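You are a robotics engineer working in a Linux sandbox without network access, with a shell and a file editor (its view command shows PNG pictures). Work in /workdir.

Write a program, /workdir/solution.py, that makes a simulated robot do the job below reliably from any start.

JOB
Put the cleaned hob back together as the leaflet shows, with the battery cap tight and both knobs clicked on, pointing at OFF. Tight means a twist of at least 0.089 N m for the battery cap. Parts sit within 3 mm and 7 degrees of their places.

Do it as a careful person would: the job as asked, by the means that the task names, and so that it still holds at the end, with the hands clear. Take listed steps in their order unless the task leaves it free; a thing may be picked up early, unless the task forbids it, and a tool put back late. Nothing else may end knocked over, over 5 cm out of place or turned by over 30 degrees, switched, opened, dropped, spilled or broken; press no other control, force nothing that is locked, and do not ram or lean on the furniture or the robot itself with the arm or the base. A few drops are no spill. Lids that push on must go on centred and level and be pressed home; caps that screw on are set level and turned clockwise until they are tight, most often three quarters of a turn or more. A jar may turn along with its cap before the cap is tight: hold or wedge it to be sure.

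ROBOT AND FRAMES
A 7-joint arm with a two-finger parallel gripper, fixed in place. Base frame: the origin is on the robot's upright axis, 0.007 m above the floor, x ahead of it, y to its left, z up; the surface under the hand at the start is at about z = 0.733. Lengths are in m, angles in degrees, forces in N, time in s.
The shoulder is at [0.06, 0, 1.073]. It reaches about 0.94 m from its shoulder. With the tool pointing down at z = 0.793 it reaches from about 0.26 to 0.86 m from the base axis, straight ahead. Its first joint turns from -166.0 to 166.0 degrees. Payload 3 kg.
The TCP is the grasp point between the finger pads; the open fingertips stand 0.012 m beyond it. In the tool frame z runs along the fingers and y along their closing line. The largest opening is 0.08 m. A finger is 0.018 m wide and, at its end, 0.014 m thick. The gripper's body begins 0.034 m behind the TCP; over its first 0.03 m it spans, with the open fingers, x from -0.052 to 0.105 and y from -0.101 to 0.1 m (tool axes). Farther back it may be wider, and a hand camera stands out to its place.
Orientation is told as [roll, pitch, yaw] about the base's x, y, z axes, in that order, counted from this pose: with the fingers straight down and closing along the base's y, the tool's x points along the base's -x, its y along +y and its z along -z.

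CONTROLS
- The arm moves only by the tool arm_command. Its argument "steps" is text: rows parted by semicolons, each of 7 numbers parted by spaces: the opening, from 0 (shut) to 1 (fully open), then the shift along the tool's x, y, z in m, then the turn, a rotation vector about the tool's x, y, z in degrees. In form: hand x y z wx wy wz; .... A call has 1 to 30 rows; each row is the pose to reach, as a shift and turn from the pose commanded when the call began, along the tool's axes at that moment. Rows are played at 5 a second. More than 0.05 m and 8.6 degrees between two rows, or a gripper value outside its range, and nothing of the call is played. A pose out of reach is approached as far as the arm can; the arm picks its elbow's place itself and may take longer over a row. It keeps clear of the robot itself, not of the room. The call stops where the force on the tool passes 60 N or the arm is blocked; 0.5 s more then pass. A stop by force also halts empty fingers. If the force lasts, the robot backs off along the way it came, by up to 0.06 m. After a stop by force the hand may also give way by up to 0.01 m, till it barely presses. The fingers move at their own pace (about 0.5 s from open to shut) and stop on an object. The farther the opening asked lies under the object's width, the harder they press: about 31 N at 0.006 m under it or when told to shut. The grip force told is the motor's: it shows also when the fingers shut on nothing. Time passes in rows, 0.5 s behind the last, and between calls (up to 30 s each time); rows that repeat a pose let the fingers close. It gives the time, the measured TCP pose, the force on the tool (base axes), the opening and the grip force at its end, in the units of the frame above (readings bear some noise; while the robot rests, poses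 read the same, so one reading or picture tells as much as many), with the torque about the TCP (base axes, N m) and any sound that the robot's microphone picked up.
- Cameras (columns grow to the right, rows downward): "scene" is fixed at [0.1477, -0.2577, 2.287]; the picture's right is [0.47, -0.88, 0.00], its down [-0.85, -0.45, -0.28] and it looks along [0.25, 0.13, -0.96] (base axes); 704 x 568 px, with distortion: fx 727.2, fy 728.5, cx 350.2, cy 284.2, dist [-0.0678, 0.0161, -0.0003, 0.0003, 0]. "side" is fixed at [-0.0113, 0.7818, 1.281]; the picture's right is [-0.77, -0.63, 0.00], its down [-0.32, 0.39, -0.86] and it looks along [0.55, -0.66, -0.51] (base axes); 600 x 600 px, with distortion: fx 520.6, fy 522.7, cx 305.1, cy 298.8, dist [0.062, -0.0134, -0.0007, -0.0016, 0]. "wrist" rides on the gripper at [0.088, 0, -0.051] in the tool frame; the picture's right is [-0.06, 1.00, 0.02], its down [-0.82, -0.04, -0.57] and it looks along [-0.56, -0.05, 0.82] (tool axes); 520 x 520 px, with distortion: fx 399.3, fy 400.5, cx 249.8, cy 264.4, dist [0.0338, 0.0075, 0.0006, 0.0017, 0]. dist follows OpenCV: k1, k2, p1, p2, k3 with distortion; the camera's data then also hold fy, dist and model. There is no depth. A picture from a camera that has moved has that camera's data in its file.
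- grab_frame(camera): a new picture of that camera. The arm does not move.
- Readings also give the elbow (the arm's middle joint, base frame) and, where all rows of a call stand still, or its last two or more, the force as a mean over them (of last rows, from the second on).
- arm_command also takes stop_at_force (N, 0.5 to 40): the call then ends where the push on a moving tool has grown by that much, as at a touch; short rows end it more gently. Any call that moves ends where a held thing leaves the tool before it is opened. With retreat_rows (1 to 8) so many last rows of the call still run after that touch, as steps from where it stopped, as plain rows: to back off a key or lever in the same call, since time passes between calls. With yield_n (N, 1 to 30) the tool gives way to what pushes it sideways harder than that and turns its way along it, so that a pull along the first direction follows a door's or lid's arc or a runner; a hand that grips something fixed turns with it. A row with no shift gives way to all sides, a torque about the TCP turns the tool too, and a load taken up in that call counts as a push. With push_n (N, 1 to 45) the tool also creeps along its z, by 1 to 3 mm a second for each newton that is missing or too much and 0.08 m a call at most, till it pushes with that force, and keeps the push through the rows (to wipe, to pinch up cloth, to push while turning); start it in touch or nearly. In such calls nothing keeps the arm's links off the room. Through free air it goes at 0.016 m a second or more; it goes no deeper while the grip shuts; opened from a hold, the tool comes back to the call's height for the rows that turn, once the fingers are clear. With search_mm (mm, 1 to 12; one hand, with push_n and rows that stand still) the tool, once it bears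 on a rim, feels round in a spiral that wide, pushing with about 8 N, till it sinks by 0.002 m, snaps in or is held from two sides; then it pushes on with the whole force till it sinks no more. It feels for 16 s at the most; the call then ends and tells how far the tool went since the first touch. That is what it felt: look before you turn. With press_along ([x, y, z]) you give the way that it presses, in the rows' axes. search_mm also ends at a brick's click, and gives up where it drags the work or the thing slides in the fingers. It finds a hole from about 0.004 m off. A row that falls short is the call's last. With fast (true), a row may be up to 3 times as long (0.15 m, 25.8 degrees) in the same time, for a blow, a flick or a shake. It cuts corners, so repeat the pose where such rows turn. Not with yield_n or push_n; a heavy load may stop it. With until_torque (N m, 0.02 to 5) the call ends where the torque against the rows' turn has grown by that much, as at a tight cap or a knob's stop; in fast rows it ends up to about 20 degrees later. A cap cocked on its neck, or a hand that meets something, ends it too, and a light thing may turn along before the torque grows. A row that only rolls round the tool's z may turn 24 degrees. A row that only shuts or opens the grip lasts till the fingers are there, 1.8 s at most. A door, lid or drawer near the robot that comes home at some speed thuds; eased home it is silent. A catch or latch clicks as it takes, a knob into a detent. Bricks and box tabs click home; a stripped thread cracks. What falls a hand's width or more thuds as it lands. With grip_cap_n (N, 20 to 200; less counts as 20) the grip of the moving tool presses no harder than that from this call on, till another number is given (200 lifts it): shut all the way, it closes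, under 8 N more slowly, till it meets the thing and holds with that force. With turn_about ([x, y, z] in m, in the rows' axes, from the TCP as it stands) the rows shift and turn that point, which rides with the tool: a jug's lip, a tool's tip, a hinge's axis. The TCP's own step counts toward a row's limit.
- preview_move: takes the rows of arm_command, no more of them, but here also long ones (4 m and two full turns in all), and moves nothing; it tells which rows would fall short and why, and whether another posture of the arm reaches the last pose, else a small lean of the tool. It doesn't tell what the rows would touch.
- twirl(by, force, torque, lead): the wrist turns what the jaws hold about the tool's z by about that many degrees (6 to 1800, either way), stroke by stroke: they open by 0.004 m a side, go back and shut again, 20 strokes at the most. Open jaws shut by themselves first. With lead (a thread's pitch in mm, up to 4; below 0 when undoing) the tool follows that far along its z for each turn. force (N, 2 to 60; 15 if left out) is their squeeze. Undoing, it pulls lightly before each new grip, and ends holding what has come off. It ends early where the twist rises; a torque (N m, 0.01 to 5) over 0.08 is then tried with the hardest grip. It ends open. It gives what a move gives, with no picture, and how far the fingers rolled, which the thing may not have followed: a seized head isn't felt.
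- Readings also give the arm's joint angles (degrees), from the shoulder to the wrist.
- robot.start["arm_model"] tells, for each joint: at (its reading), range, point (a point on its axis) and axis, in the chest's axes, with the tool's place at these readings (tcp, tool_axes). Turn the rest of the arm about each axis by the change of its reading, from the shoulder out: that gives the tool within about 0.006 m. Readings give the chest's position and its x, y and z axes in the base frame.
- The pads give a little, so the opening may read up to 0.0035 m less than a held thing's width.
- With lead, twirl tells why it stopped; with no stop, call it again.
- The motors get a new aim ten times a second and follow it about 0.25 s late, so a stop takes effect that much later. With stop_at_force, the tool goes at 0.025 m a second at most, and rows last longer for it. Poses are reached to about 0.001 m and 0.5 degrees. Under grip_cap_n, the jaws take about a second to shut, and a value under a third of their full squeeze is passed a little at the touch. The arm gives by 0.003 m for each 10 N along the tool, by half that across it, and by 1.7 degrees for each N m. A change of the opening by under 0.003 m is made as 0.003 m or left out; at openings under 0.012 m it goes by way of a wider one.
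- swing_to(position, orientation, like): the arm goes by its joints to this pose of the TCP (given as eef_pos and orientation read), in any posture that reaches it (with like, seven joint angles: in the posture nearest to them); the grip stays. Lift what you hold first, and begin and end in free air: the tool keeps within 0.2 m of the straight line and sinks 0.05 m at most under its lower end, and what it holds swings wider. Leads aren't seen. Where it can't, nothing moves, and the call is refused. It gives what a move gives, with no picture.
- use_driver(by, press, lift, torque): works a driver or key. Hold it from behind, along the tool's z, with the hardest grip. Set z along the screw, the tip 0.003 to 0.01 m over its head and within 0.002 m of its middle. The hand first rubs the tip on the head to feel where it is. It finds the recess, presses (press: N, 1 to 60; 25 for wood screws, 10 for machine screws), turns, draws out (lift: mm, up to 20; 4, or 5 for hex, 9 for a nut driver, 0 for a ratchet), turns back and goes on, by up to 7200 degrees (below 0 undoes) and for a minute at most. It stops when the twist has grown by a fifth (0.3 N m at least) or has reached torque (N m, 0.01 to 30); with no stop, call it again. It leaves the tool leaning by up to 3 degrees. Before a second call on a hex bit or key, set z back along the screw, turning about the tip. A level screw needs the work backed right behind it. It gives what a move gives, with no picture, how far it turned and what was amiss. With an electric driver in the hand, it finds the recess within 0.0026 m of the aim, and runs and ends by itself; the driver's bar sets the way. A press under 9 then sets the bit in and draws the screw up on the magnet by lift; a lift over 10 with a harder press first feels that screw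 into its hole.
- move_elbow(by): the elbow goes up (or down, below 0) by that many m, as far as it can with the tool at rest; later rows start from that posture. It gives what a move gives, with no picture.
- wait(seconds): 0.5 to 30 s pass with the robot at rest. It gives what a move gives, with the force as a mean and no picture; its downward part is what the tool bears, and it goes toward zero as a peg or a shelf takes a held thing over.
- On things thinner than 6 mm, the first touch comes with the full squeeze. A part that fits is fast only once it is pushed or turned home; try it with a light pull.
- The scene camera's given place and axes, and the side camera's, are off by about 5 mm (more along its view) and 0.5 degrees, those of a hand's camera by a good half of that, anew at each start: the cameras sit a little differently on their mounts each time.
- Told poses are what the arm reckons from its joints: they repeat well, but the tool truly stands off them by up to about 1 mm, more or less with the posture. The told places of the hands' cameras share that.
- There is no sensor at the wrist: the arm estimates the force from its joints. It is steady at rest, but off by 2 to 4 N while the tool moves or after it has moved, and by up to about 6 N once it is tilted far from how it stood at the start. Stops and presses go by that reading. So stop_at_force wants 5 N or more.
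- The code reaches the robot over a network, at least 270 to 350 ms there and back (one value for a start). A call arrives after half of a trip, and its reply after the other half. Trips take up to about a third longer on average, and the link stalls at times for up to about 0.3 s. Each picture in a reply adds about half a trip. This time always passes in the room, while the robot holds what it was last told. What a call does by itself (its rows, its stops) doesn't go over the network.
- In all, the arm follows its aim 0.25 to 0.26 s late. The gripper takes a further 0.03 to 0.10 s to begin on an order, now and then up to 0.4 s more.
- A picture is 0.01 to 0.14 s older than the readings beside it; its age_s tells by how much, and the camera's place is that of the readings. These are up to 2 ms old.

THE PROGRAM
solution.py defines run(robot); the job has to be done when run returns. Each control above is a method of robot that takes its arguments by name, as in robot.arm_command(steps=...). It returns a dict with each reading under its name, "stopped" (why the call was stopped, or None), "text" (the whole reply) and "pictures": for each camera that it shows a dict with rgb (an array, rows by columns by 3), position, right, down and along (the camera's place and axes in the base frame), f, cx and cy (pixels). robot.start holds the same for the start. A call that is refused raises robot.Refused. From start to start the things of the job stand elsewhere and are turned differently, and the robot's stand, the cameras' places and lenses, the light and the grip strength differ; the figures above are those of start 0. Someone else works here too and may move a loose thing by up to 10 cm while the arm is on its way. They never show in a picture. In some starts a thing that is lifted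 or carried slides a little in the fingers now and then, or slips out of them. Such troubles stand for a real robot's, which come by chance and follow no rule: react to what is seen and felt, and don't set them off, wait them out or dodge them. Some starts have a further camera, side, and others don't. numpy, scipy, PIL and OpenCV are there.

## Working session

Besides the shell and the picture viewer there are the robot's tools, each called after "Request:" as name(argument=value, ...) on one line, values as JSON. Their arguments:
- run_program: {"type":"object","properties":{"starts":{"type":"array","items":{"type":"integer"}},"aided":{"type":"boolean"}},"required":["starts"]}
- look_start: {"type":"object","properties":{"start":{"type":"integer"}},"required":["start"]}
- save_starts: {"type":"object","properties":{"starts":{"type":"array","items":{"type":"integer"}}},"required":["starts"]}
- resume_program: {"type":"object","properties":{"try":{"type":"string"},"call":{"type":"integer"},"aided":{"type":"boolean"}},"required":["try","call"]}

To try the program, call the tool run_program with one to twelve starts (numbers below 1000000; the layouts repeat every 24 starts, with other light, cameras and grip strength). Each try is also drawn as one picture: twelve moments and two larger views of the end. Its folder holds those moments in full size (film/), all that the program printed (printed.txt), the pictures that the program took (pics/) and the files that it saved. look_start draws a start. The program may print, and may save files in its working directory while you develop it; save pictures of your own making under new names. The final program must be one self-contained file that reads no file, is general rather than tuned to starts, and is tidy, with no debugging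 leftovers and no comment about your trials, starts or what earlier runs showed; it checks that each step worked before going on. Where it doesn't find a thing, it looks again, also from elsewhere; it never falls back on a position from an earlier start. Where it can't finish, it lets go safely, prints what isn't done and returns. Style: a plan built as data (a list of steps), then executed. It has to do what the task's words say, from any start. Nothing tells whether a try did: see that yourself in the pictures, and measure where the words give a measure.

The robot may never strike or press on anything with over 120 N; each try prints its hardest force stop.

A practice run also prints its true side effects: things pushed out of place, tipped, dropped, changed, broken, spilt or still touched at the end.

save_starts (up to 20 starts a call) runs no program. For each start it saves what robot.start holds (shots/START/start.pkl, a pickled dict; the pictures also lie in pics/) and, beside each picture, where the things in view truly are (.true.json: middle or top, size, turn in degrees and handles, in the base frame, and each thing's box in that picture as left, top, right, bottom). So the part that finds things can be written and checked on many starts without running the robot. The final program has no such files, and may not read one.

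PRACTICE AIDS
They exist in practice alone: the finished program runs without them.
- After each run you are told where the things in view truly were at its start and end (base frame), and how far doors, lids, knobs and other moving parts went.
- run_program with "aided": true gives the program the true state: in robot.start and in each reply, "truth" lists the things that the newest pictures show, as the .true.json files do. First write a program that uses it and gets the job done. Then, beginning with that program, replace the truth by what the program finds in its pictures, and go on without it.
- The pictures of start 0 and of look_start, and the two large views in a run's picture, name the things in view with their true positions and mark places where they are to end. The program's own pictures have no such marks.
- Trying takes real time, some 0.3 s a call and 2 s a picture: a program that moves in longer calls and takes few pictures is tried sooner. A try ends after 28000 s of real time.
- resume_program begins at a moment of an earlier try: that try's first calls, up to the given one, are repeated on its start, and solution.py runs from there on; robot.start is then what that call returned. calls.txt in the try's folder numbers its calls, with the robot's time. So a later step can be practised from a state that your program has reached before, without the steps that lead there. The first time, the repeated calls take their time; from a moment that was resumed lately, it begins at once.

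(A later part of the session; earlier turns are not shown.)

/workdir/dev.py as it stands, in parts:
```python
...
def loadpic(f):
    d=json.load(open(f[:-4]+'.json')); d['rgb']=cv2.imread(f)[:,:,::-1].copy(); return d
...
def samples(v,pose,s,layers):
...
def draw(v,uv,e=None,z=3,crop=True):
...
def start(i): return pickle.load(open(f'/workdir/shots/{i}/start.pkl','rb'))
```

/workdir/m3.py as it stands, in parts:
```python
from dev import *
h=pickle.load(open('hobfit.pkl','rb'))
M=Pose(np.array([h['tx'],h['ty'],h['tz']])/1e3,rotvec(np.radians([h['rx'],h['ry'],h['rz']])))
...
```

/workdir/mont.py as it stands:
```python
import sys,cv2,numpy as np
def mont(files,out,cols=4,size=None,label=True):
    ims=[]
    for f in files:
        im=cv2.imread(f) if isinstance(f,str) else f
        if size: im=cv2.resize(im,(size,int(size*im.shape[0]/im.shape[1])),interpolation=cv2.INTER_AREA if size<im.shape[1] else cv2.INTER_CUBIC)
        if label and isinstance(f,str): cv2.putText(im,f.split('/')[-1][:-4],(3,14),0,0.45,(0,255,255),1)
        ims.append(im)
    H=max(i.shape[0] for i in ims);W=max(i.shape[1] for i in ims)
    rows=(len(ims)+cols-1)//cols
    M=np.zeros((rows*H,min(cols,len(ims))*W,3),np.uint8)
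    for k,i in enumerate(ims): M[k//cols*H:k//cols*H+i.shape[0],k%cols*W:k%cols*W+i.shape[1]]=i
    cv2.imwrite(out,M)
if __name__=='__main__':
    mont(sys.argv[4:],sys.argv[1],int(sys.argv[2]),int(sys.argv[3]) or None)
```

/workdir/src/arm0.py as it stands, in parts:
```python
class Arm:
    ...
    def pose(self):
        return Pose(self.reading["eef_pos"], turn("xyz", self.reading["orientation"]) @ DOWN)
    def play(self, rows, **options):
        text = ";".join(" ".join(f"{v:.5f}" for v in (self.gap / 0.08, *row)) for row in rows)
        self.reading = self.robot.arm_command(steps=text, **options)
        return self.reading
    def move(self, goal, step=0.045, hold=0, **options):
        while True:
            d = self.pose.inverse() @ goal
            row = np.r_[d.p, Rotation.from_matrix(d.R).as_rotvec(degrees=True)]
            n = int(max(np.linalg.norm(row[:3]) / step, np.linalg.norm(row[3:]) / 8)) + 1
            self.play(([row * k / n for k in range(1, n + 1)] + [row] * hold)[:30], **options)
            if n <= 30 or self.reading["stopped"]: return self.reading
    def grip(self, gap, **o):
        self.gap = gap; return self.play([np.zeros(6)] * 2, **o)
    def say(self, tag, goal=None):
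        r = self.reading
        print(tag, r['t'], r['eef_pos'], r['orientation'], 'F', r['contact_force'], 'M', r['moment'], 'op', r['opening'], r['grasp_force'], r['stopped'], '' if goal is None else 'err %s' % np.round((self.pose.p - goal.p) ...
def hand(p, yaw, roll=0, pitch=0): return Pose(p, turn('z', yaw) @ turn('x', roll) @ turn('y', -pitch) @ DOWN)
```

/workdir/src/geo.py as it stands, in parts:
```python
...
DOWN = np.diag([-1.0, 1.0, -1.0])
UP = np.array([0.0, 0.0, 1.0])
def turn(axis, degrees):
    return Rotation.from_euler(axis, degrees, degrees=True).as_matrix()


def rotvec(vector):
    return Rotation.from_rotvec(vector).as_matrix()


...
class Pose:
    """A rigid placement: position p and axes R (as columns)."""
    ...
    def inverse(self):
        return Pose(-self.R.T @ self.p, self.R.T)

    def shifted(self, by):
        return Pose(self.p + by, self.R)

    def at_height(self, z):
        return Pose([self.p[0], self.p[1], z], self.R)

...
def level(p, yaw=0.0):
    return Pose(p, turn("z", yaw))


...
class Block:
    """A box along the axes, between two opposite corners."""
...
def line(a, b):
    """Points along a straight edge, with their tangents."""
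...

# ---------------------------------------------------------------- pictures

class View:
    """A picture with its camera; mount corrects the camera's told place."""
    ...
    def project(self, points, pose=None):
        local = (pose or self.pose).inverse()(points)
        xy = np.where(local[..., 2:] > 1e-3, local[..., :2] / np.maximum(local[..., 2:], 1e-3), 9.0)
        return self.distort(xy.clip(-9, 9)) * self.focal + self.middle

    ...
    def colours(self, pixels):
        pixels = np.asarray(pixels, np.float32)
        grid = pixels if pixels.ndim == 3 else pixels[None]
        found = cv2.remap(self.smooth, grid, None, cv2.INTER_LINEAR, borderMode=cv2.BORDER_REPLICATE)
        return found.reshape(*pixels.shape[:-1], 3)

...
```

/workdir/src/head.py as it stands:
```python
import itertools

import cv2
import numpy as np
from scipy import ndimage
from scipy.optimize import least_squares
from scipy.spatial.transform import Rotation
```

```bash
cd /workdir; cut -c1-330 runs/007_start0/printed.txt 2>/dev/null| head -34 || ls runs; python3 mont.py v/m.png 5 400 $(ls $(ls -d runs/* | tail -1)/pics/*.png | tail -13)
```

```text
m 2.8 [0.4495, 0.2507, 0.8999] [0.0, 0.0, 0.0] F [0.0, 0.2, 1.0] M [0.02, -0.21, 0.01] op 0.0801 0.0 None err [-0.5  0.7 -0.1] []
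again 3.8 [0.4499, 0.2494, 0.8999] [0.1, 0.0, 0.0] F [-0.3, 0.5, 1.0] M [-0.03, -0.19, -0.06] op 0.0801 0.0 None err [-0.1 -0.6 -0.1] []
again 4.9 [0.4499, 0.2495, 0.8999] [0.1, 0.0, 0.0] F [-0.3, 0.5, 0.9] M [-0.02, -0.17, -0.06] op 0.0801 0.0 None err [-0.1 -0.5 -0.1] []
again 6.0 [0.4507, 0.25, 0.8998] [0.1, 0.0, 0.0] F [-0.5, 0.1, 0.7] M [-0.02, -0.16, -0.03] op 0.0801 0.0 None err [ 0.7  0.  -0.2] []
x+.3 7.1 [0.4504, 0.2508, 0.9] [0.1, 0.0, 0.0] F [-0.3, -0.5, 0.2] M [0.05, -0.1, -0.01] op 0.0801 0.2 None err [0.4 0.8 0. ] []
x+.3 8.2 [0.4493, 0.2504, 0.9] [0.1, 0.0, 0.0] F [-0.6, -0.7, 0.0] M [0.11, -0.06, -0.02] op 0.0801 0.1 None err [-0.7  0.4  0. ] []
x+.3 9.2 [0.4493, 0.2504, 0.8999] [0.1, 0.0, 0.0] F [-0.4, -0.5, 0.0] M [0.09, -0.05, -0.03] op 0.0801 0.1 None err [-0.7  0.4 -0.1] []
x+.3 10.3 [0.4493, 0.2504, 0.9] [0.1, 0.0, 0.0] F [-0.5, -0.7, 0.0] M [0.11, -0.04, -0.01] op 0.0801 0.0 None err [-0.7  0.4  0. ] []
y+.3 11.4 [0.4493, 0.2504, 0.9] [0.1, 0.0, 0.0] F [-0.5, -0.6, -0.1] M [0.09, -0.05, -0.01] op 0.0801 0.1 None err [-0.7  0.4  0. ] []
y+.3 12.6 [0.4487, 0.2513, 0.9] [0.1, 0.0, 0.0] F [-0.1, -0.6, -0.2] M [0.07, -0.05, -0.04] op 0.0801 0.2 None err [-1.3  1.3  0. ] []
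y+.3 13.7 [0.4487, 0.2513, 0.9] [0.1, 0.0, 0.0] F [0.0, -0.6, -0.2] M [0.04, -0.04, -0.03] op 0.0801 0.1 None err [-1.3  1.3  0. ] []
y+.3 14.8 [0.4487, 0.2513, 0.9] [0.1, 0.0, 0.0] F [0.0, -0.6, -0.1] M [0.1, -0.03, -0.04] op 0.0801 0.0 None err [-1.3  1.3  0. ] []
rest 16.7 [0.4487, 0.2513, 0.9] [0.1, 0.0, 0.0] F [-0.1, -0.6, -0.1] M [0.07, -0.07, -0.04] op 0.0801 0.1 None err [-1.3  1.3  0. ] ['mean force: [-0.03, -0.6, -0.23]']
down 34.8 [0.5464, 0.2327, 0.7645] [0.1, 0.1, 130.0] F [0.7, 0.2, 1.7] M [-0.12, 0.07, -0.13] op 0.0201 0.1 stopped in row 3: the force on the tool changed by as much as was asked; the commanded pose now lies on the row's line, as far along as the tool got err [ 0.5 -0.1 16.4] ["stopped in row 3: the force on the tool changed by
shut 36.2 [0.5464, 0.2327, 0.7646] [0.0, 0.1, 130.0] F [0.7, 0.0, 1.1] M [-0.05, 0.0, -0.14] op 0.0 23.6 None  ['mean force: [0.71, 0.12, 1.2]']
lift 39.5 [0.5451, 0.2332, 0.8482] [0.0, 0.1, 130.1] F [0.3, -0.6, 0.0] M [-0.1, -0.01, -0.19] op 0.0 23.4 None  []
[{'name': 'wide-holed drip bowl', 'centre': [0.595, 0.273, 0.74], 'size': [0.136, 0.132, 0.013], 'yaw': -55.0, 'tilt': 0, 'foot_top_z': [0.733, 0.746]}, {'name': 'narrow-holed drip bowl', 'centre': [0.594, -0.41, 0.74], 'size': [0.136, 0.132, 0.013], 'yaw': -70.0, 'tilt': 0, 'foot_top_z': [0.733, 0.746]}]
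[{'name': 'wide-holed drip bowl', 'centre': [0.595, 0.273, 0.74], 'size': [0.136, 0.132, 0.013], 'yaw': -55.0, 'tilt': 0, 'foot_top_z': [0.733, 0.746]}, {'name': 'narrow-holed drip bowl', 'centre': [0.594, -0.41, 0.74], 'size': [0.136, 0.132, 0.013], 'yaw': -70.0, 'tilt': 0, 'foot_top_z': [0.733, 0.746]}]
down 49.1 [0.547, 0.2322, 0.7648] [0.1, 0.1, 130.0] F [0.1, 0.2, 1.4] M [-0.22, -0.16, -0.09] op 0.0 24.1 stopped in row 10: the force on the tool changed by as much as was asked; the commanded pose now lies on the row's line, as far along as the tool got err [ 1.1 -0.6 16.7] ["stopped in row 10: the force on the tool changed by
[{'name': 'wide-holed drip bowl', 'centre': [0.595, 0.273, 0.74], 'size': [0.136, 0.132, 0.013], 'yaw': -55.0, 'tilt': 0, 'foot_top_z': [0.733, 0.746]}, {'name': 'narrow-holed drip bowl', 'centre': [0.594, -0.41, 0.74], 'size': [0.136, 0.132, 0.013], 'yaw': -70.0, 'tilt': 0, 'foot_top_z': [0.733, 0.746]}]
down 64.0 [0.6475, -0.4362, 0.8242] [19.8, -0.3, 60.3] F [0.8, -0.1, 0.2] M [-0.2, 0.08, 0.04] op 0.0117 0.0 None err [-4.4  6.6 72.8] ['out of reach, approached as far as the arm can: row 4 (row 4: the arm is stretched; short by 0.01 m and 0.0 degrees)']
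shut 65.4 [0.6475, -0.4362, 0.8244] [19.8, -0.3, 60.3] F [0.8, -0.1, 0.2] M [-0.21, 0.08, 0.03] op 0.0 24.6 None  ['mean force: [0.79, -0.17, 0.22]']
lift 67.3 [0.6469, -0.4374, 0.8334] [19.9, 0.2, 60.3] F [1.4, -0.8, -1.1] M [0.0, 0.19, -0.13] op 0.0 23.8 None  ['out of reach, approached as far as the arm can: row 2 (row 2: the arm is stretched; short by 0.01 m and 0.0 degrees)']
[{'name': 'wide-holed drip bowl', 'centre': [0.595, 0.273, 0.74], 'size': [0.136, 0.132, 0.013], 'yaw': -55.0, 'tilt': 0, 'foot_top_z': [0.733, 0.746]}, {'name': 'narrow-holed drip bowl', 'centre': [0.594, -0.41, 0.74], 'size': [0.136, 0.132, 0.013], 'yaw': -70.0, 'tilt': 0, 'foot_top_z': [0.733, 0.746]}]
[{'name': 'wide-holed drip bowl', 'centre': [0.595, 0.273, 0.74], 'size': [0.136, 0.132, 0.013], 'yaw': -55.0, 'tilt': 0, 'foot_top_z': [0.733, 0.746]}, {'name': 'narrow-holed drip bowl', 'centre': [0.594, -0.41, 0.74], 'size': [0.136, 0.132, 0.013], 'yaw': -70.0, 'tilt': 0, 'foot_top_z': [0.733, 0.746]}]
down 74.2 [0.6462, -0.437, 0.8156] [20.0, 0.1, 60.3] F [1.0, -1.4, 0.5] M [-0.04, 0.11, -0.07] op 0.0 24.3 None err [-5.7  5.8 64.2] ['out of reach, approached as far as the arm can: row 3 (row 3: the arm is stretched; short by 0.01 m and 0.0 degrees)']
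[{'name': 'wide-holed drip bowl', 'centre': [0.595, 0.273, 0.74], 'size': [0.136, 0.132, 0.013], 'yaw': -55.0, 'tilt': 0, 'foot_top_z': [0.733, 0.746]}, {'name': 'narrow-holed drip bowl', 'centre': [0.594, -0.41, 0.74], 'size': [0.136, 0.132, 0.013], 'yaw': -70.0, 'tilt': 0, 'foot_top_z': [0.733, 0.746]}]
touch 85.2 [0.5513, -0.2805, 0.7644] [0.8, -0.2, 0.2] F [-0.6, 0.7, 4.0] M [0.02, -0.02, -0.05] op 0.0 24.4 stopped in row 2: the force on the tool changed by as much as was asked; the commanded pose now lies on the row's line, as far along as the tool got  ["stopped in row 2: the force on the tool changed by as much as was aske
z 87.6 [0.5514, -0.2803, 0.764] [1.2, -0.3, 0.1] F [-7.0, 4.8, 37.0] M [1.17, 0.26, 0.23] op 0.0 24.0 None  []
z 89.1 [0.5515, -0.2803, 0.764] [1.2, -0.3, 0.2] F [-8.7, 5.3, 38.4] M [1.27, 0.17, 0.22] op 0.0 24.2 None  []
z 90.3 [0.5516, -0.2802, 0.764] [1.3, -0.3, 0.3] F [-9.5, 5.4, 40.9] M [1.32, 0.14, 0.31] op 0.0 23.9 None  []
z 91.6 [0.5516, -0.2802, 0.7639] [1.4, -0.3, 0.4] F [-11.0, 6.1, 42.6] M [1.41, 0.12, 0.24] op 0.0 24.5 None  []
z 92.9 [0.5517, -0.2803, 0.7636] [1.5, -0.2, 0.4] F [-11.7, 6.7, 45.8] M [1.52, 0.14, 0.32] op 0.0 24.0 None  []
z 94.2 [0.5517, -0.2803, 0.7635] [1.6, -0.2, 0.4] F [-12.0, 7.0, 47.1] M [1.56, 0.15, 0.28] op 0.0 24.4 None  []
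```

View /workdir/v/m.png

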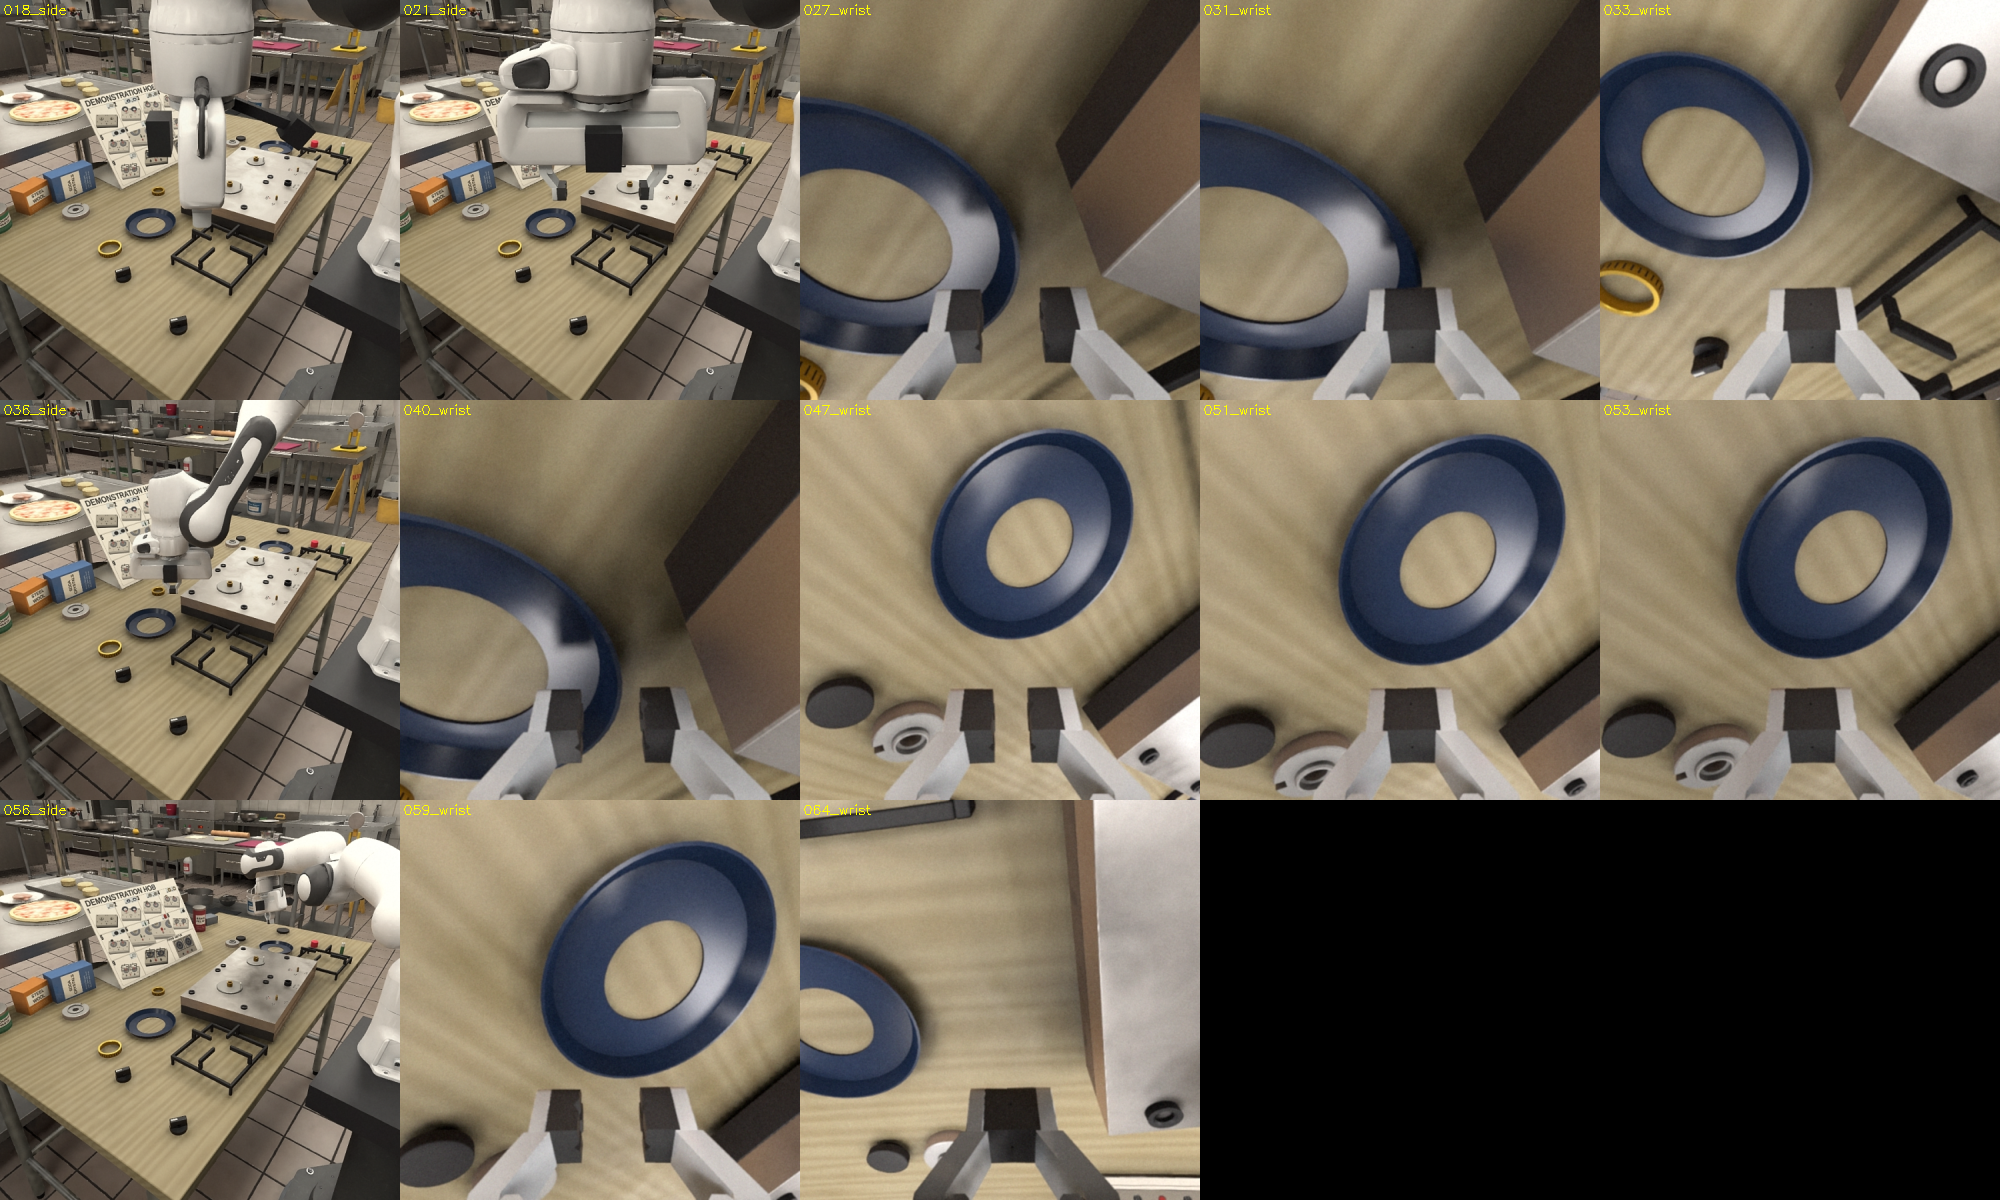

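```bash
cd /workdir; cat > t.py <<'E'
from dev import *
ims=[]
for f,yaw,ax in(('018',40,0),('021',130,1)):
    v=View(loadpic(f'runs/007_start0/pics/{f}_side.png'))
    T=Pose([.2,.53,1.1],turn('z',yaw)@DOWN)
    g=np.stack(np.meshgrid(np.arange(-140,140,1/3),np.arange(-200,30,1/3)),-1)
    P=np.zeros(g.shape[:2]+(3,));P[...,ax]=g[...,0];P[...,2]=g[...,1]
    print(T.inverse()(v.pose.p))
    im=v.colours(v.project(T(P/1e3)))[:,:,::-1].astype(np.uint8).copy()
    for x in range(-140,140,20): cv2.line(im,((x+140)*3,0),((x+140)*3,700),(0,255,0) if x else (0,0,255)); cv2.putText(im,str(x),((x+140)*3,685),0,.4,(0,255,255))
    for y in range(-200,30,20): cv2.line(im,(0,(y+200)*3),(900,(y+200)*3),(0,255,0) if y else (0,0,255)); cv2.putText(im,str(y),(0,(y+200)*3),0,.4,(0,255,255))
    ims.append(im)
mont(ims,'v/m.png',2)
h=pickle.load(open('hobfit.pkl','rb'))
M=Pose(np.array([h['tx'],h['ty'],h['tz']])/1e3,rotvec(np.radians([h['rx'],h['ry'],h['rz']])))
d=start(0); T=Pose(d['eef_pos'],turn('xyz',d['orientation'])@DOWN); C=T.inverse()@View(d['pictures']['wrist'],M).pose
print(C.p)
vs=[]
for f,gap in(('003_start0/pics/010',80),('007_start0/pics/064',0)):
    v=View(loadpic(f'runs/{f}_wrist.png')); v.pose=C; v.free[465:]=0; vs.append(v)
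model=lambda x,i,v:(Pose(),1e-3,[[Block((x['x0'],x['y']+s*(40-40*i),x['z0']),(x['x1'],x['y']+s*(40-40*i+x['t']),x['z1'])) for s in(-1,1)]])
x=dict(x0=-9,x1=9,z0=-9,z1=12,t=14,y=0)
ims=[draw(v,samples(v,*model(x,i,v))[0],z=3,crop=False)[1020:] for i,v in enumerate(vs)]
mont(ims,'v/m2.png',1)
E
python3 t.py
```

```text
[ 0.      0.3287 -0.181 ]
[-0.3287  0.     -0.181 ]
[ 0.0895  0.0009 -0.0577]
```

View /workdir/v/m.png

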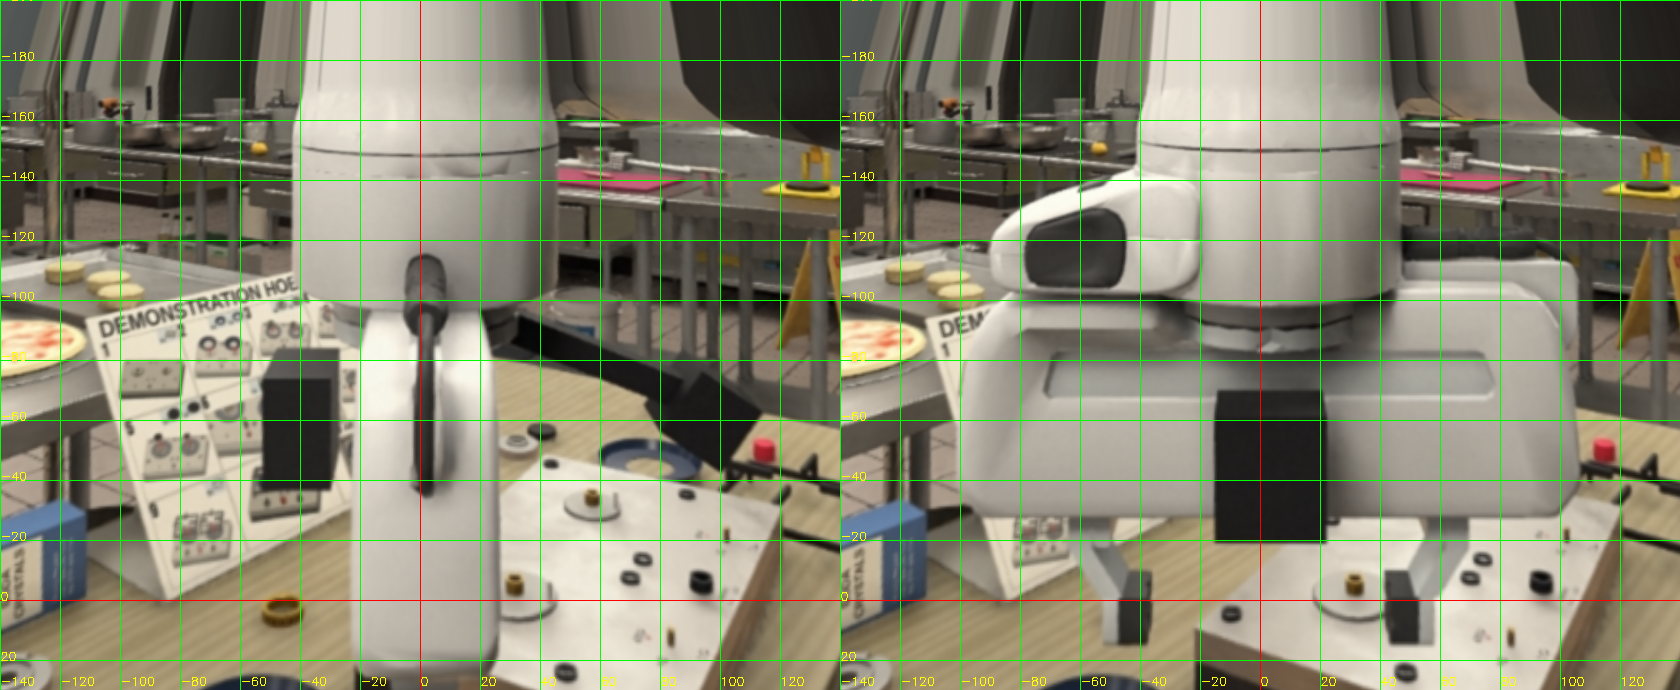

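View /workdir/v/m2.png

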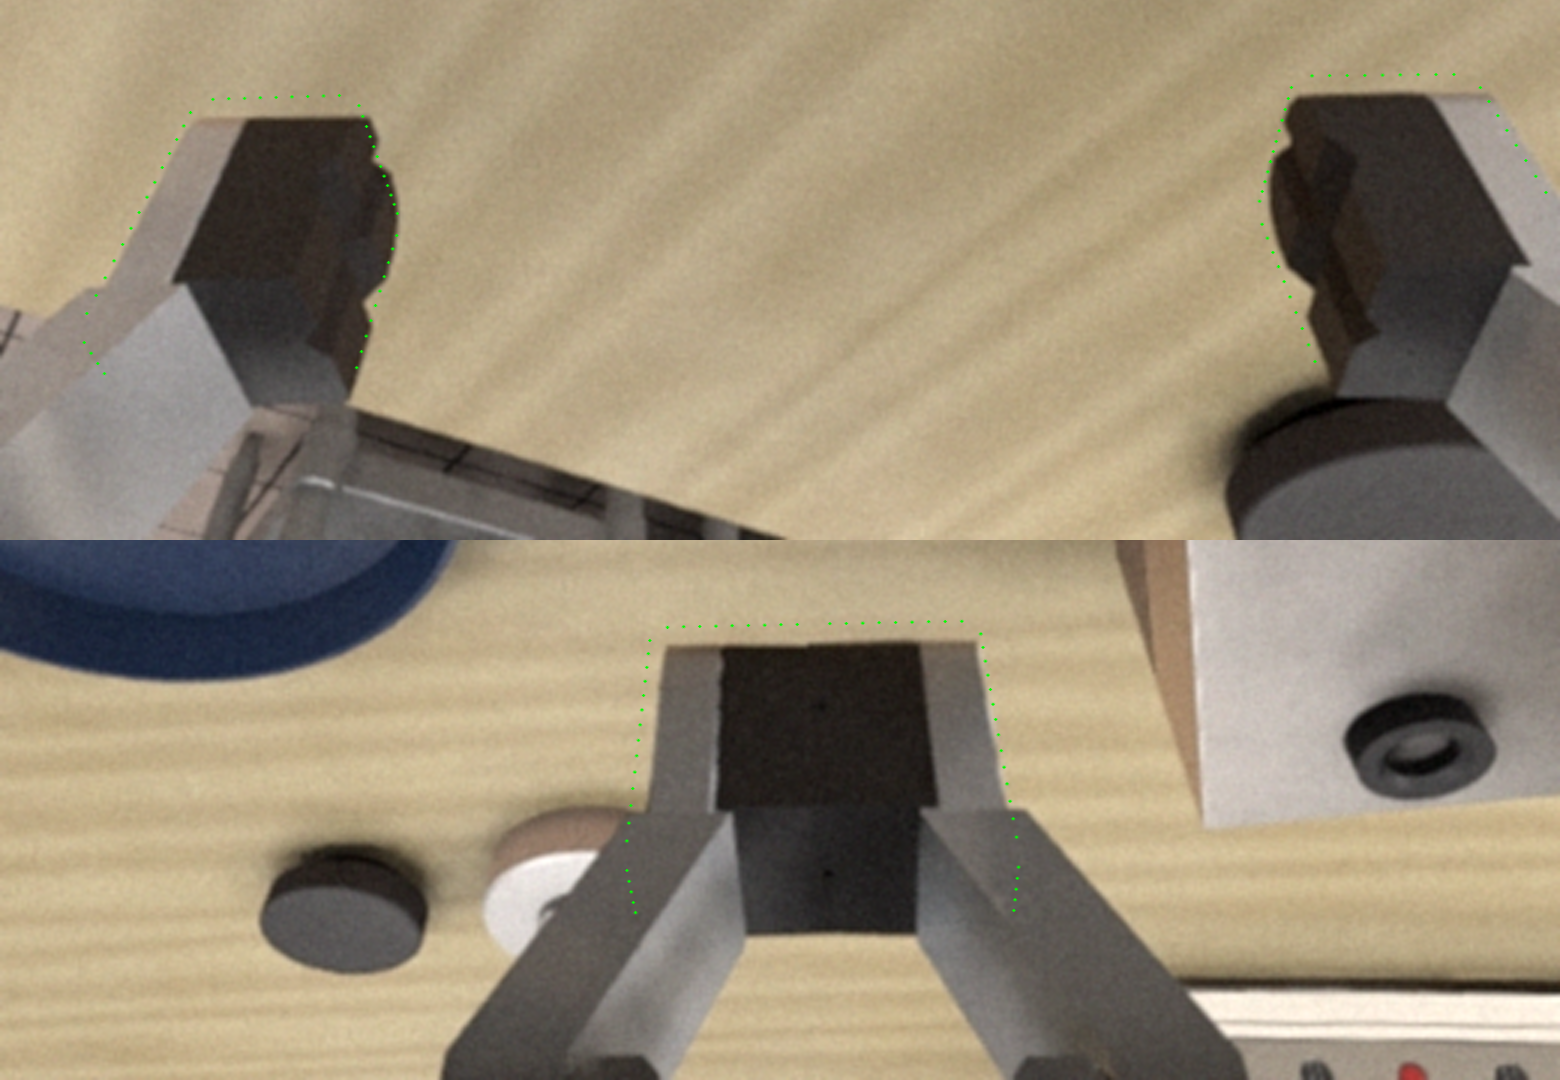

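```bash
cd /workdir
python3 - <<'E'
s=open('/workdir/src/arm0.py').read()
s=s.replace("r['stopped'], '' if","'' if").replace("[l for l in","[l[:150] for l in")
s+='''
def tr(r,n): print([(t['centre'],t['yaw'],t['tilt'],t['foot_top_z']) for t in r['truth'] if n in t['name']])
'''
open('/workdir/src/arm0.py','w').write(s)
E
cat src/head.py src/geo.py src/arm0.py > solution.py; cat >> solution.py <<'E'
def run(robot):
    a = Arm(robot); s=.943e-3; Z=.7331
    H=level([.4661,-.0419,.799],-79.95)
    W=lambda:robot.grab_frame(camera='wrist')
    for n,c,b,roll,side in (('wide',[.5947,.2737],-105,0,100),('narrow',[.5936,-.4092],105,-20,53)):
        u=np.array([np.cos(np.radians(side)),np.sin(np.radians(side)),0])
        tip=np.array([*c,Z])+u*(67.5 if roll==0 else 68)*s+UP*(0.003 if roll==0 else 0.007)
        g=hand(tip,side-90,roll); g=g.shifted(-0.012*g.R[:,2])
        a.move(a.pose.at_height(.92)); a.move(g.at_height(.9)); a.grip(0.02 if roll==0 else 0.012);a.move(g.shifted(UP*.03))
        a.move(g,step=.01,stop_at_force=8); a.say('down',g)
        a.grip(0); a.say('shut'); tr(W(),n)
        a.move(g.shifted(UP*.1),step=.01); a.say('lift'); tr(W(),n)
        robot.wait(seconds=5);tr(robot.grab_frame(camera='side'),n)
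        a.move(g,step=.01,stop_at_force=10); a.say('down',g)
        a.grip(0.02);tr(W(),n)
        a.move(g.shifted(UP*.05))
    def pick(g,gap):
        a.move(a.pose.at_height(.92)); a.gap=gap; a.move(g.at_height(.92)); a.move(g.shifted(UP*.03)); a.move(g,step=.01,stop_at_force=8); a.grip(0); a.say('pick',g); a.move(g.at_height(.92),step=.02)
    def over(g): a.move(g.at_height(.92)); a.move(g,step=.02); a.say('over',g)
    pick(hand([.3756,-.5299,Z+48*s],-100),.04)
    g=hand(H(np.array([0,-108,12+48+5])*s),10); over(g); tr(W(),'spark')
    a.move(g.shifted(-UP*.039),step=.004,stop_at_force=6); a.say('bat'); a.grip(.04); a.say('open'); a.move(g); tr(W(),'spark')
    pick(hand([.4895,-.5367,Z+.019],-50),.06)
    g=hand(H(np.array([0,-108,12+8])*s+UP*.019),150); over(g); tr(W(),'battery cap')
    a.move(g.shifted(-UP*.02),step=.002,stop_at_force=6); a.say('cap'); tr(W(),'battery cap')
    for k in range(4):
        a.play([[0,0,0,0,0,10*j] for j in range(1,7)],push_n=6,until_torque=.15); a.say('turn')
    a.reading=robot.twirl(by=720,force=20,torque=.15,lead=2.5); a.say('twirl');print(a.reading['text'][-300:]); tr(W(),'battery cap')
    pick(hand([.4940,.4504,Z+.023],-23.4+90),.04)
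    g=hand(H(np.array([-105,-108,14+4])*s+UP*.023),10); over(g); tr(W(),'knob')
    a.move(g.shifted(-UP*.02),step=.002,stop_at_force=6); a.say('knob')
    a.play([[0]*6]*10,push_n=25,search_mm=3); a.say('push'); tr(W(),'knob'); a.grip(.04)
    S=level([.3638,.2664,Z],-86.8)
    pick(hand(S(np.array([0,38,54])*s),3.2),.04); tr(W(),'support')
    g=hand(H(np.array([-105,40+38,54+15])*s),10); over(g); tr(W(),'support')
    a.move(g.shifted(-UP*.02),step=.002,stop_at_force=6); a.say('sup'); a.grip(.04); a.move(g.at_height(.95)); tr(W(),'support')
E
```

```text
(no output)
```

Request:
run_program(starts=[0], aided=true)

```text
start 0: the program ran to its end; ended at 228 s after 116 calls; force stops 1, the hardest at 76 N; side effects: none; picture: runs/008_start0/film.png
truly, at the start (base frame, m): demonstration hob middle [0.466, -0.042, 0.779], turned -80.0 degrees; wide-holed drip bowl middle [0.595, 0.273, 0.74], turned -55.0 degrees; large burner head middle [0.803, 0.366, 0.742], turned 24.0 degrees; large flame ring middle [0.594, 0.41, 0.739], turned 96.0 degrees; large burner cap middle [0.667, -0.604, 0.74], turned 71.0 degrees; pan support middle [0.364, 0.266, 0.761], turned -87.0 degrees; narrow-holed drip bowl middle [0.594, -0.41, 0.74], turned -70.0 degrees; small burner head middle [0.758, -0.34, 0.742], turned 58.0 degrees; small flame ring middle [0.708, 0.136, 0.739], turned 131.0 degrees; small burner cap middle [0.761, -0.406, 0.74], turned -43.0 degrees; pan support middle [0.392, -0.379, 0.761], turned -87.0 degrees; spark battery middle [0.375, -0.53, 0.757], turned 95.0 degrees; gas knob middle [0.308, 0.47, 0.746], turned -35.0 degrees; gas knob middle [0.495, 0.45, 0.746], turned -23.0 degrees; battery cap middle [0.489,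 -0.537, 0.745], turned 7.0 degrees
truly, at the end (base frame, m): demonstration hob middle [0.465, -0.042, 0.779], turned -80.0 degrees; wide-holed drip bowl middle [0.596, 0.273, 0.74], turned -54.0 degrees; large burner head middle [0.803, 0.366, 0.742], turned 24.0 degrees; large flame ring middle [0.594, 0.41, 0.739], turned 96.0 degrees; large burner cap middle [0.667, -0.604, 0.74], turned 71.0 degrees; pan support middle [0.486, 0.062, 0.827], turned -80.0 degrees; narrow-holed drip bowl middle [0.597, -0.411, 0.74], turned -67.0 degrees; small burner head middle [0.758, -0.34, 0.742], turned 58.0 degrees; small flame ring middle [0.708, 0.136, 0.739], turned 131.0 degrees; small burner cap middle [0.761, -0.406, 0.74], turned -43.0 degrees; pan support middle [0.392, -0.379, 0.761], turned -87.0 degrees; spark battery middle [0.365, -0.06, 0.795], turned -156.0 degrees; gas knob middle [0.308, 0.47, 0.746], turned -35.0 degrees; gas knob middle [0.348, 0.037, 0.815], turned -80.0 degrees; battery cap middle [0.377, -0.104, 0.811], turned -135.0 degrees; hob leaflet middle [0.904, -0.007, 0.863], turned -90.0 degrees
.0001, 0.0002, 1.0729]
chest axes: [[1.0, 0.0, 0.0], [0.0, 1.0, 0.0], [0.0, 0.0, 1.0]]
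stops so far: 1, the hardest at 76 N
fingers rolled: 0.0
strokes: 0
stopped: the grip shut on nothing
[([0.378, -0.104, 0.811], -136.0, 0, [0.799, 0.822])]
pick 183.5 [0.4932, 0.4499, 0.7557] [-0.1, -0.1, 66.8] F [1.5, 0.1, 1.6] M [-0.06, 0.19, -0.05] op 0.0111 30.8 err [-0.8 -0.5 -0.4] ['mean force: [1.42, 0.05, 1.52]', 'stops so far: 1, the hardest at 76 N']
over 191.2 [0.3492, 0.0381, 0.8388] [-0.2, -0.3, 10.1] F [-1.1, -0.8, 1.1] M [-0.01, -0.16, 0.03] op 0.0111 30.9 err [ 0.7  0.3 -0.2] ['stops so far: 1, the hardest at 76 N']
[([0.308, 0.47, 0.746], -35.0, 0, [0.733, 0.758]), ([0.35, 0.038, 0.829], -80.0, 0, [0.816, 0.841])]
knob 194.5 [0.3484, 0.0377, 0.8251] [-0.2, -0.2, 10.2] F [-0.7, -1.1, 0.6] M [0.03, -0.09, 0.08] op 0.0111 30.1  ['stops so far: 1, the hardest at 76 N', "stopped in row 9: the force on the tool changed by as much as was asked; the commanded pose now lies on the row's line, as far along as the tool got"]
push 200.8 [0.347, 0.0367, 0.8236] [0.2, -0.6, 10.1] F [0.3, 1.5, 2.9] M [-0.14, -0.04, -0.03] op 0.0114 30.6  ['mean force: [0.45, -1.0, 9.33]', 'the tool went since the first touch: [-0.0014, -0.0008, -0.0012]', 'stops so far: 1, the hardest at 76 N', 'stopped in row 10: it sank and bears again, or is held from two sides; the commanded pose is now the measured one']
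[([0.308, 0.47, 0.746], -35.0, 0, [0.733, 0.758]), ([0.347, 0.037, 0.815], -80.0, 0, [0.802, 0.827])]
pick 212.0 [0.3998, 0.2679, 0.784] [0.2, -0.2, 3.5] F [0.1, 0.8, 1.6] M [-0.11, 0.13, -0.17] op 0.0066 30.7 err [ 0.2 -0.5 -0. ] ['mean force: [0.59, 0.98, 1.7]', 'stops so far: 1, the hardest at 76 N']
[([0.365, 0.266, 0.897], -87.0, 0, [0.868, 0.925]), ([0.392, -0.379, 0.761], -87.0, 0, [0.733, 0.789])]
over 220.5 [0.5219, 0.068, 0.8637] [0.0, 0.1, 9.8] F [-0.6, -0.1, -6.3] M [-0.03, -0.25, -0.05] op 0.0066 31.1 err [ 0.7 -0.4 -0.4] ['stops so far: 1, the hardest at 76 N']
[([0.487, 0.062, 0.841], -80.0, 0, [0.813, 0.869]), ([0.392, -0.379, 0.761], -87.0, 0, [0.733, 0.789])]
sup 224.0 [0.5208, 0.0683, 0.8498] [0.0, 0.2, 10.0] F [-1.6, -0.8, -6.1] M [-0.05, -0.34, -0.04] op 0.0066 31.4  ['stops so far: 1, the hardest at 76 N', "stopped in row 10: the force on the tool changed by as much as was asked; the commanded pose now lies on the row's line, as far along as the tool got"]
[([0.486, 0.062, 0.827], -80.0, 0, [0.799, 0.855]), ([0.392, -0.379, 0.761], -87.0, 0, [0.733, 0.789])]
```

```bash
cd /workdir; R=$(ls -d runs/* | tail -1); cut -c1-330 $R/printed.txt | head -31; python3 mont.py v/m.png 6 340 $(ls $R/pics/*.png | tail -18)
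```

```text
down 10.1 [0.5843, 0.3359, 0.7483] [0.0, 0.0, 9.9] F [-0.8, -0.1, 1.6] M [-0.03, -0.1, -0.19] op 0.0201 0.0 err [ 0.7 -0.5  0.2] []
shut 11.6 [0.5847, 0.336, 0.7494] [-0.7, 0.0, 9.7] F [-0.8, 0.1, 3.5] M [-0.47, -0.14, -0.12] op 0.0093 30.8  ['mean force: [-0.72, -0.02, 3.2]']
[([0.595, 0.274, 0.74], -54.0, 1, [0.733, 0.748])]
lift 15.1 [0.5831, 0.335, 0.8467] [0.9, 0.0, 10.2] F [1.2, -0.5, -1.6] M [-0.03, 0.2, -0.09] op 0.0036 31.1  []
[([0.593, 0.282, 0.804], -50.0, 31, [0.753, 0.856])]
[([0.593, 0.282, 0.804], -50.0, 31, [0.752, 0.856])]
down 27.2 [0.5842, 0.3366, 0.7514] [-0.9, -0.1, 10.3] F [-0.6, 0.0, 1.2] M [-0.17, -0.25, 0.04] op 0.0078 30.8 err [0.6 0.2 3.3] ["stopped in row 10: the force on the tool changed by as much as was asked; the commanded pose now lies on the row's line, as far along as the tool got"]
[([0.596, 0.273, 0.74], -54.0, 0, [0.733, 0.746])]
down 41.3 [0.6339, -0.3537, 0.7516] [-19.9, 0.0, -36.9] F [0.2, -1.5, 1.5] M [0.22, -0.05, -0.14] op 0.0117 0.0 err [-0.8  1.   0.2] []
shut 42.7 [0.634, -0.3537, 0.752] [-20.4, -0.1, -36.9] F [0.1, -1.0, 2.1] M [-0.14, 0.06, -0.09] op 0.0039 31.2  ['mean force: [0.0, -1.09, 1.83]']
[([0.596, -0.41, 0.74], -68.0, 0, [0.733, 0.747])]
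lift 46.2 [0.6345, -0.355, 0.8509] [-19.8, 0.0, -36.9] F [-0.1, -0.9, -0.2] M [0.1, -0.13, -0.21] op 0.003 30.9  []
[([0.599, -0.41, 0.826], -67.0, 12, [0.801, 0.851])]
[([0.599, -0.41, 0.826], -67.0, 12, [0.801, 0.851])]
down 58.1 [0.6346, -0.3552, 0.7522] [-20.4, 0.1, -36.9] F [-1.0, -1.5, 4.0] M [0.12, 0.03, -0.11] op 0.0039 31.4 err [-0.1 -0.5  0.8] []
[([0.597, -0.411, 0.74], -67.0, 0, [0.733, 0.746])]
pick 70.7 [0.3757, -0.5302, 0.7786] [-0.1, 0.0, -100.3] F [-0.4, 0.1, 1.5] M [-0.12, -0.1, 0.02] op 0.012 31.4 err [ 0.1 -0.3  0.2] ['mean force: [-0.4, 0.02, 1.52]']
over 78.6 [0.3664, -0.0604, 0.8599] [-0.1, -0.1, 9.9] F [0.5, -0.6, -0.2] M [0.05, 0.18, 0.04] op 0.012 31.0 err [ 0.6 -0.7 -0.4] []
[([0.366, -0.061, 0.838], -154.0, 0, [0.815, 0.862])]
bat 82.3 [0.366, -0.0597, 0.8228] [-0.1, 0.0, 10.0] F [-0.2, -1.7, -0.7] M [0.11, 0.02, 0.02] op 0.012 31.7  ['stops so far: 1, the hardest at 76 N', 'stopped in row 10: the force on the tool passed its limit at 76 N (the readings are from after the stop); the commanded pose is now the measured one']
open 83.8 [0.366, -0.0596, 0.8228] [-0.1, -0.1, 10.0] F [0.0, -1.6, -0.7] M [0.13, 0.05, 0.05] op 0.0402 0.0  ['mean force: [-0.07, -1.63, -0.53]', 'stops so far: 1, the hardest at 76 N']
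[([0.365, -0.06, 0.795], -156.0, 0, [0.771, 0.818])]
pick 97.0 [0.4884, -0.5361, 0.7509] [0.2, 0.1, -50.0] F [0.5, 0.1, 0.6] M [-0.12, 0.04, -0.01] op 0.0276 31.3 err [-1.1  0.6 -1.2] ['mean force: [0.28, 0.04, 0.92]', 'stops so far: 1, the hardest at 76 N']
over 106.9 [0.3785, -0.1136, 0.9183] [0.0, 0.2, 168.0] F [-0.3, -1.3, 0.0] M [0.09, -0.04, -0.06] op 0.0276 30.9 err [ 12.7 -53.9  81.4] ['out of reach, approached as far as the arm can: row 1 (row 1: joint 2, 7 at its end (1 is at the shoulder); short by 0.019 m and 4.0 degrees)', 'stops so far: 1, the hardest at 76 N']
[([0.377, -0.113, 0.912], -135.0, 0, [0.9, 0.923])]
cap 150.2 [0.3785, -0.1044, 0.8512] [-3.4, 1.9, 167.7] F [0.2, 0.1, 0.6] M [-0.08, -0.01, 0.03] op 0.0276 30.5  ['out of reach, approached as far as the arm can: row 2 (row 2: joint 7 at its end (1 is at the shoulder); short by 0.003 m and 1.0 degrees)', 'stops so far: 1, the hardest at 76 N']
[([0.377, -0.104, 0.845], -135.0, 4, [0.832, 0.857])]
turn 151.8 [0.3785, -0.1044, 0.8512] [-3.4, 1.9, 167.7] F [0.2, 0.2, 0.5] M [-0.1, 0.0, 0.03] op 0.0276 31.4  ['out of reach, approached as far as the arm can: row 1 (row 1: joint 7 at its end (1 is at the shoulder); short by 0.0 m and 10.0 degrees)', 'stops so far: 1, the hardest at 76 N']
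turn 152.9 [0.3785, -0.1044, 0.8512] [-3.4, 1.9, 167.7] F [0.3, 0.1, 0.7] M [-0.08, 0.01, 0.03] op 0.0276 31.2  ['out of reach, approached as far as the arm can: row 1 (row 1: joint 7 at its end (1 is at the shoulder); short by 0.0 m and 10.0 degrees)', 'stops so far: 1, the hardest at 76 N']
turn 154.0 [0.3785, -0.1044, 0.8512] [-3.4, 1.9, 167.7] F [0.2, 0.1, 0.6] M [-0.1, -0.01, 0.04] op 0.0276 31.1  ['out of reach, approached as far as the arm can: row 1 (row 1: joint 7 at its end (1 is at the shoulder); short by 0.0 m and 10.0 degrees)', 'stops so far: 1, the hardest at 76 N']
turn 155.1 [0.3785, -0.1044, 0.8512] [-3.4, 1.9, 167.7] F [0.2, 0.1, 0.6] M [-0.07, 0.0, 0.04] op 0.0276 31.0  ['out of reach, approached as far as the arm can: row 1 (row 1: joint 7 at its end (1 is at the shoulder); short by 0.0 m and 10.0 degrees)', 'stops so far: 1, the hardest at 76 N']
```

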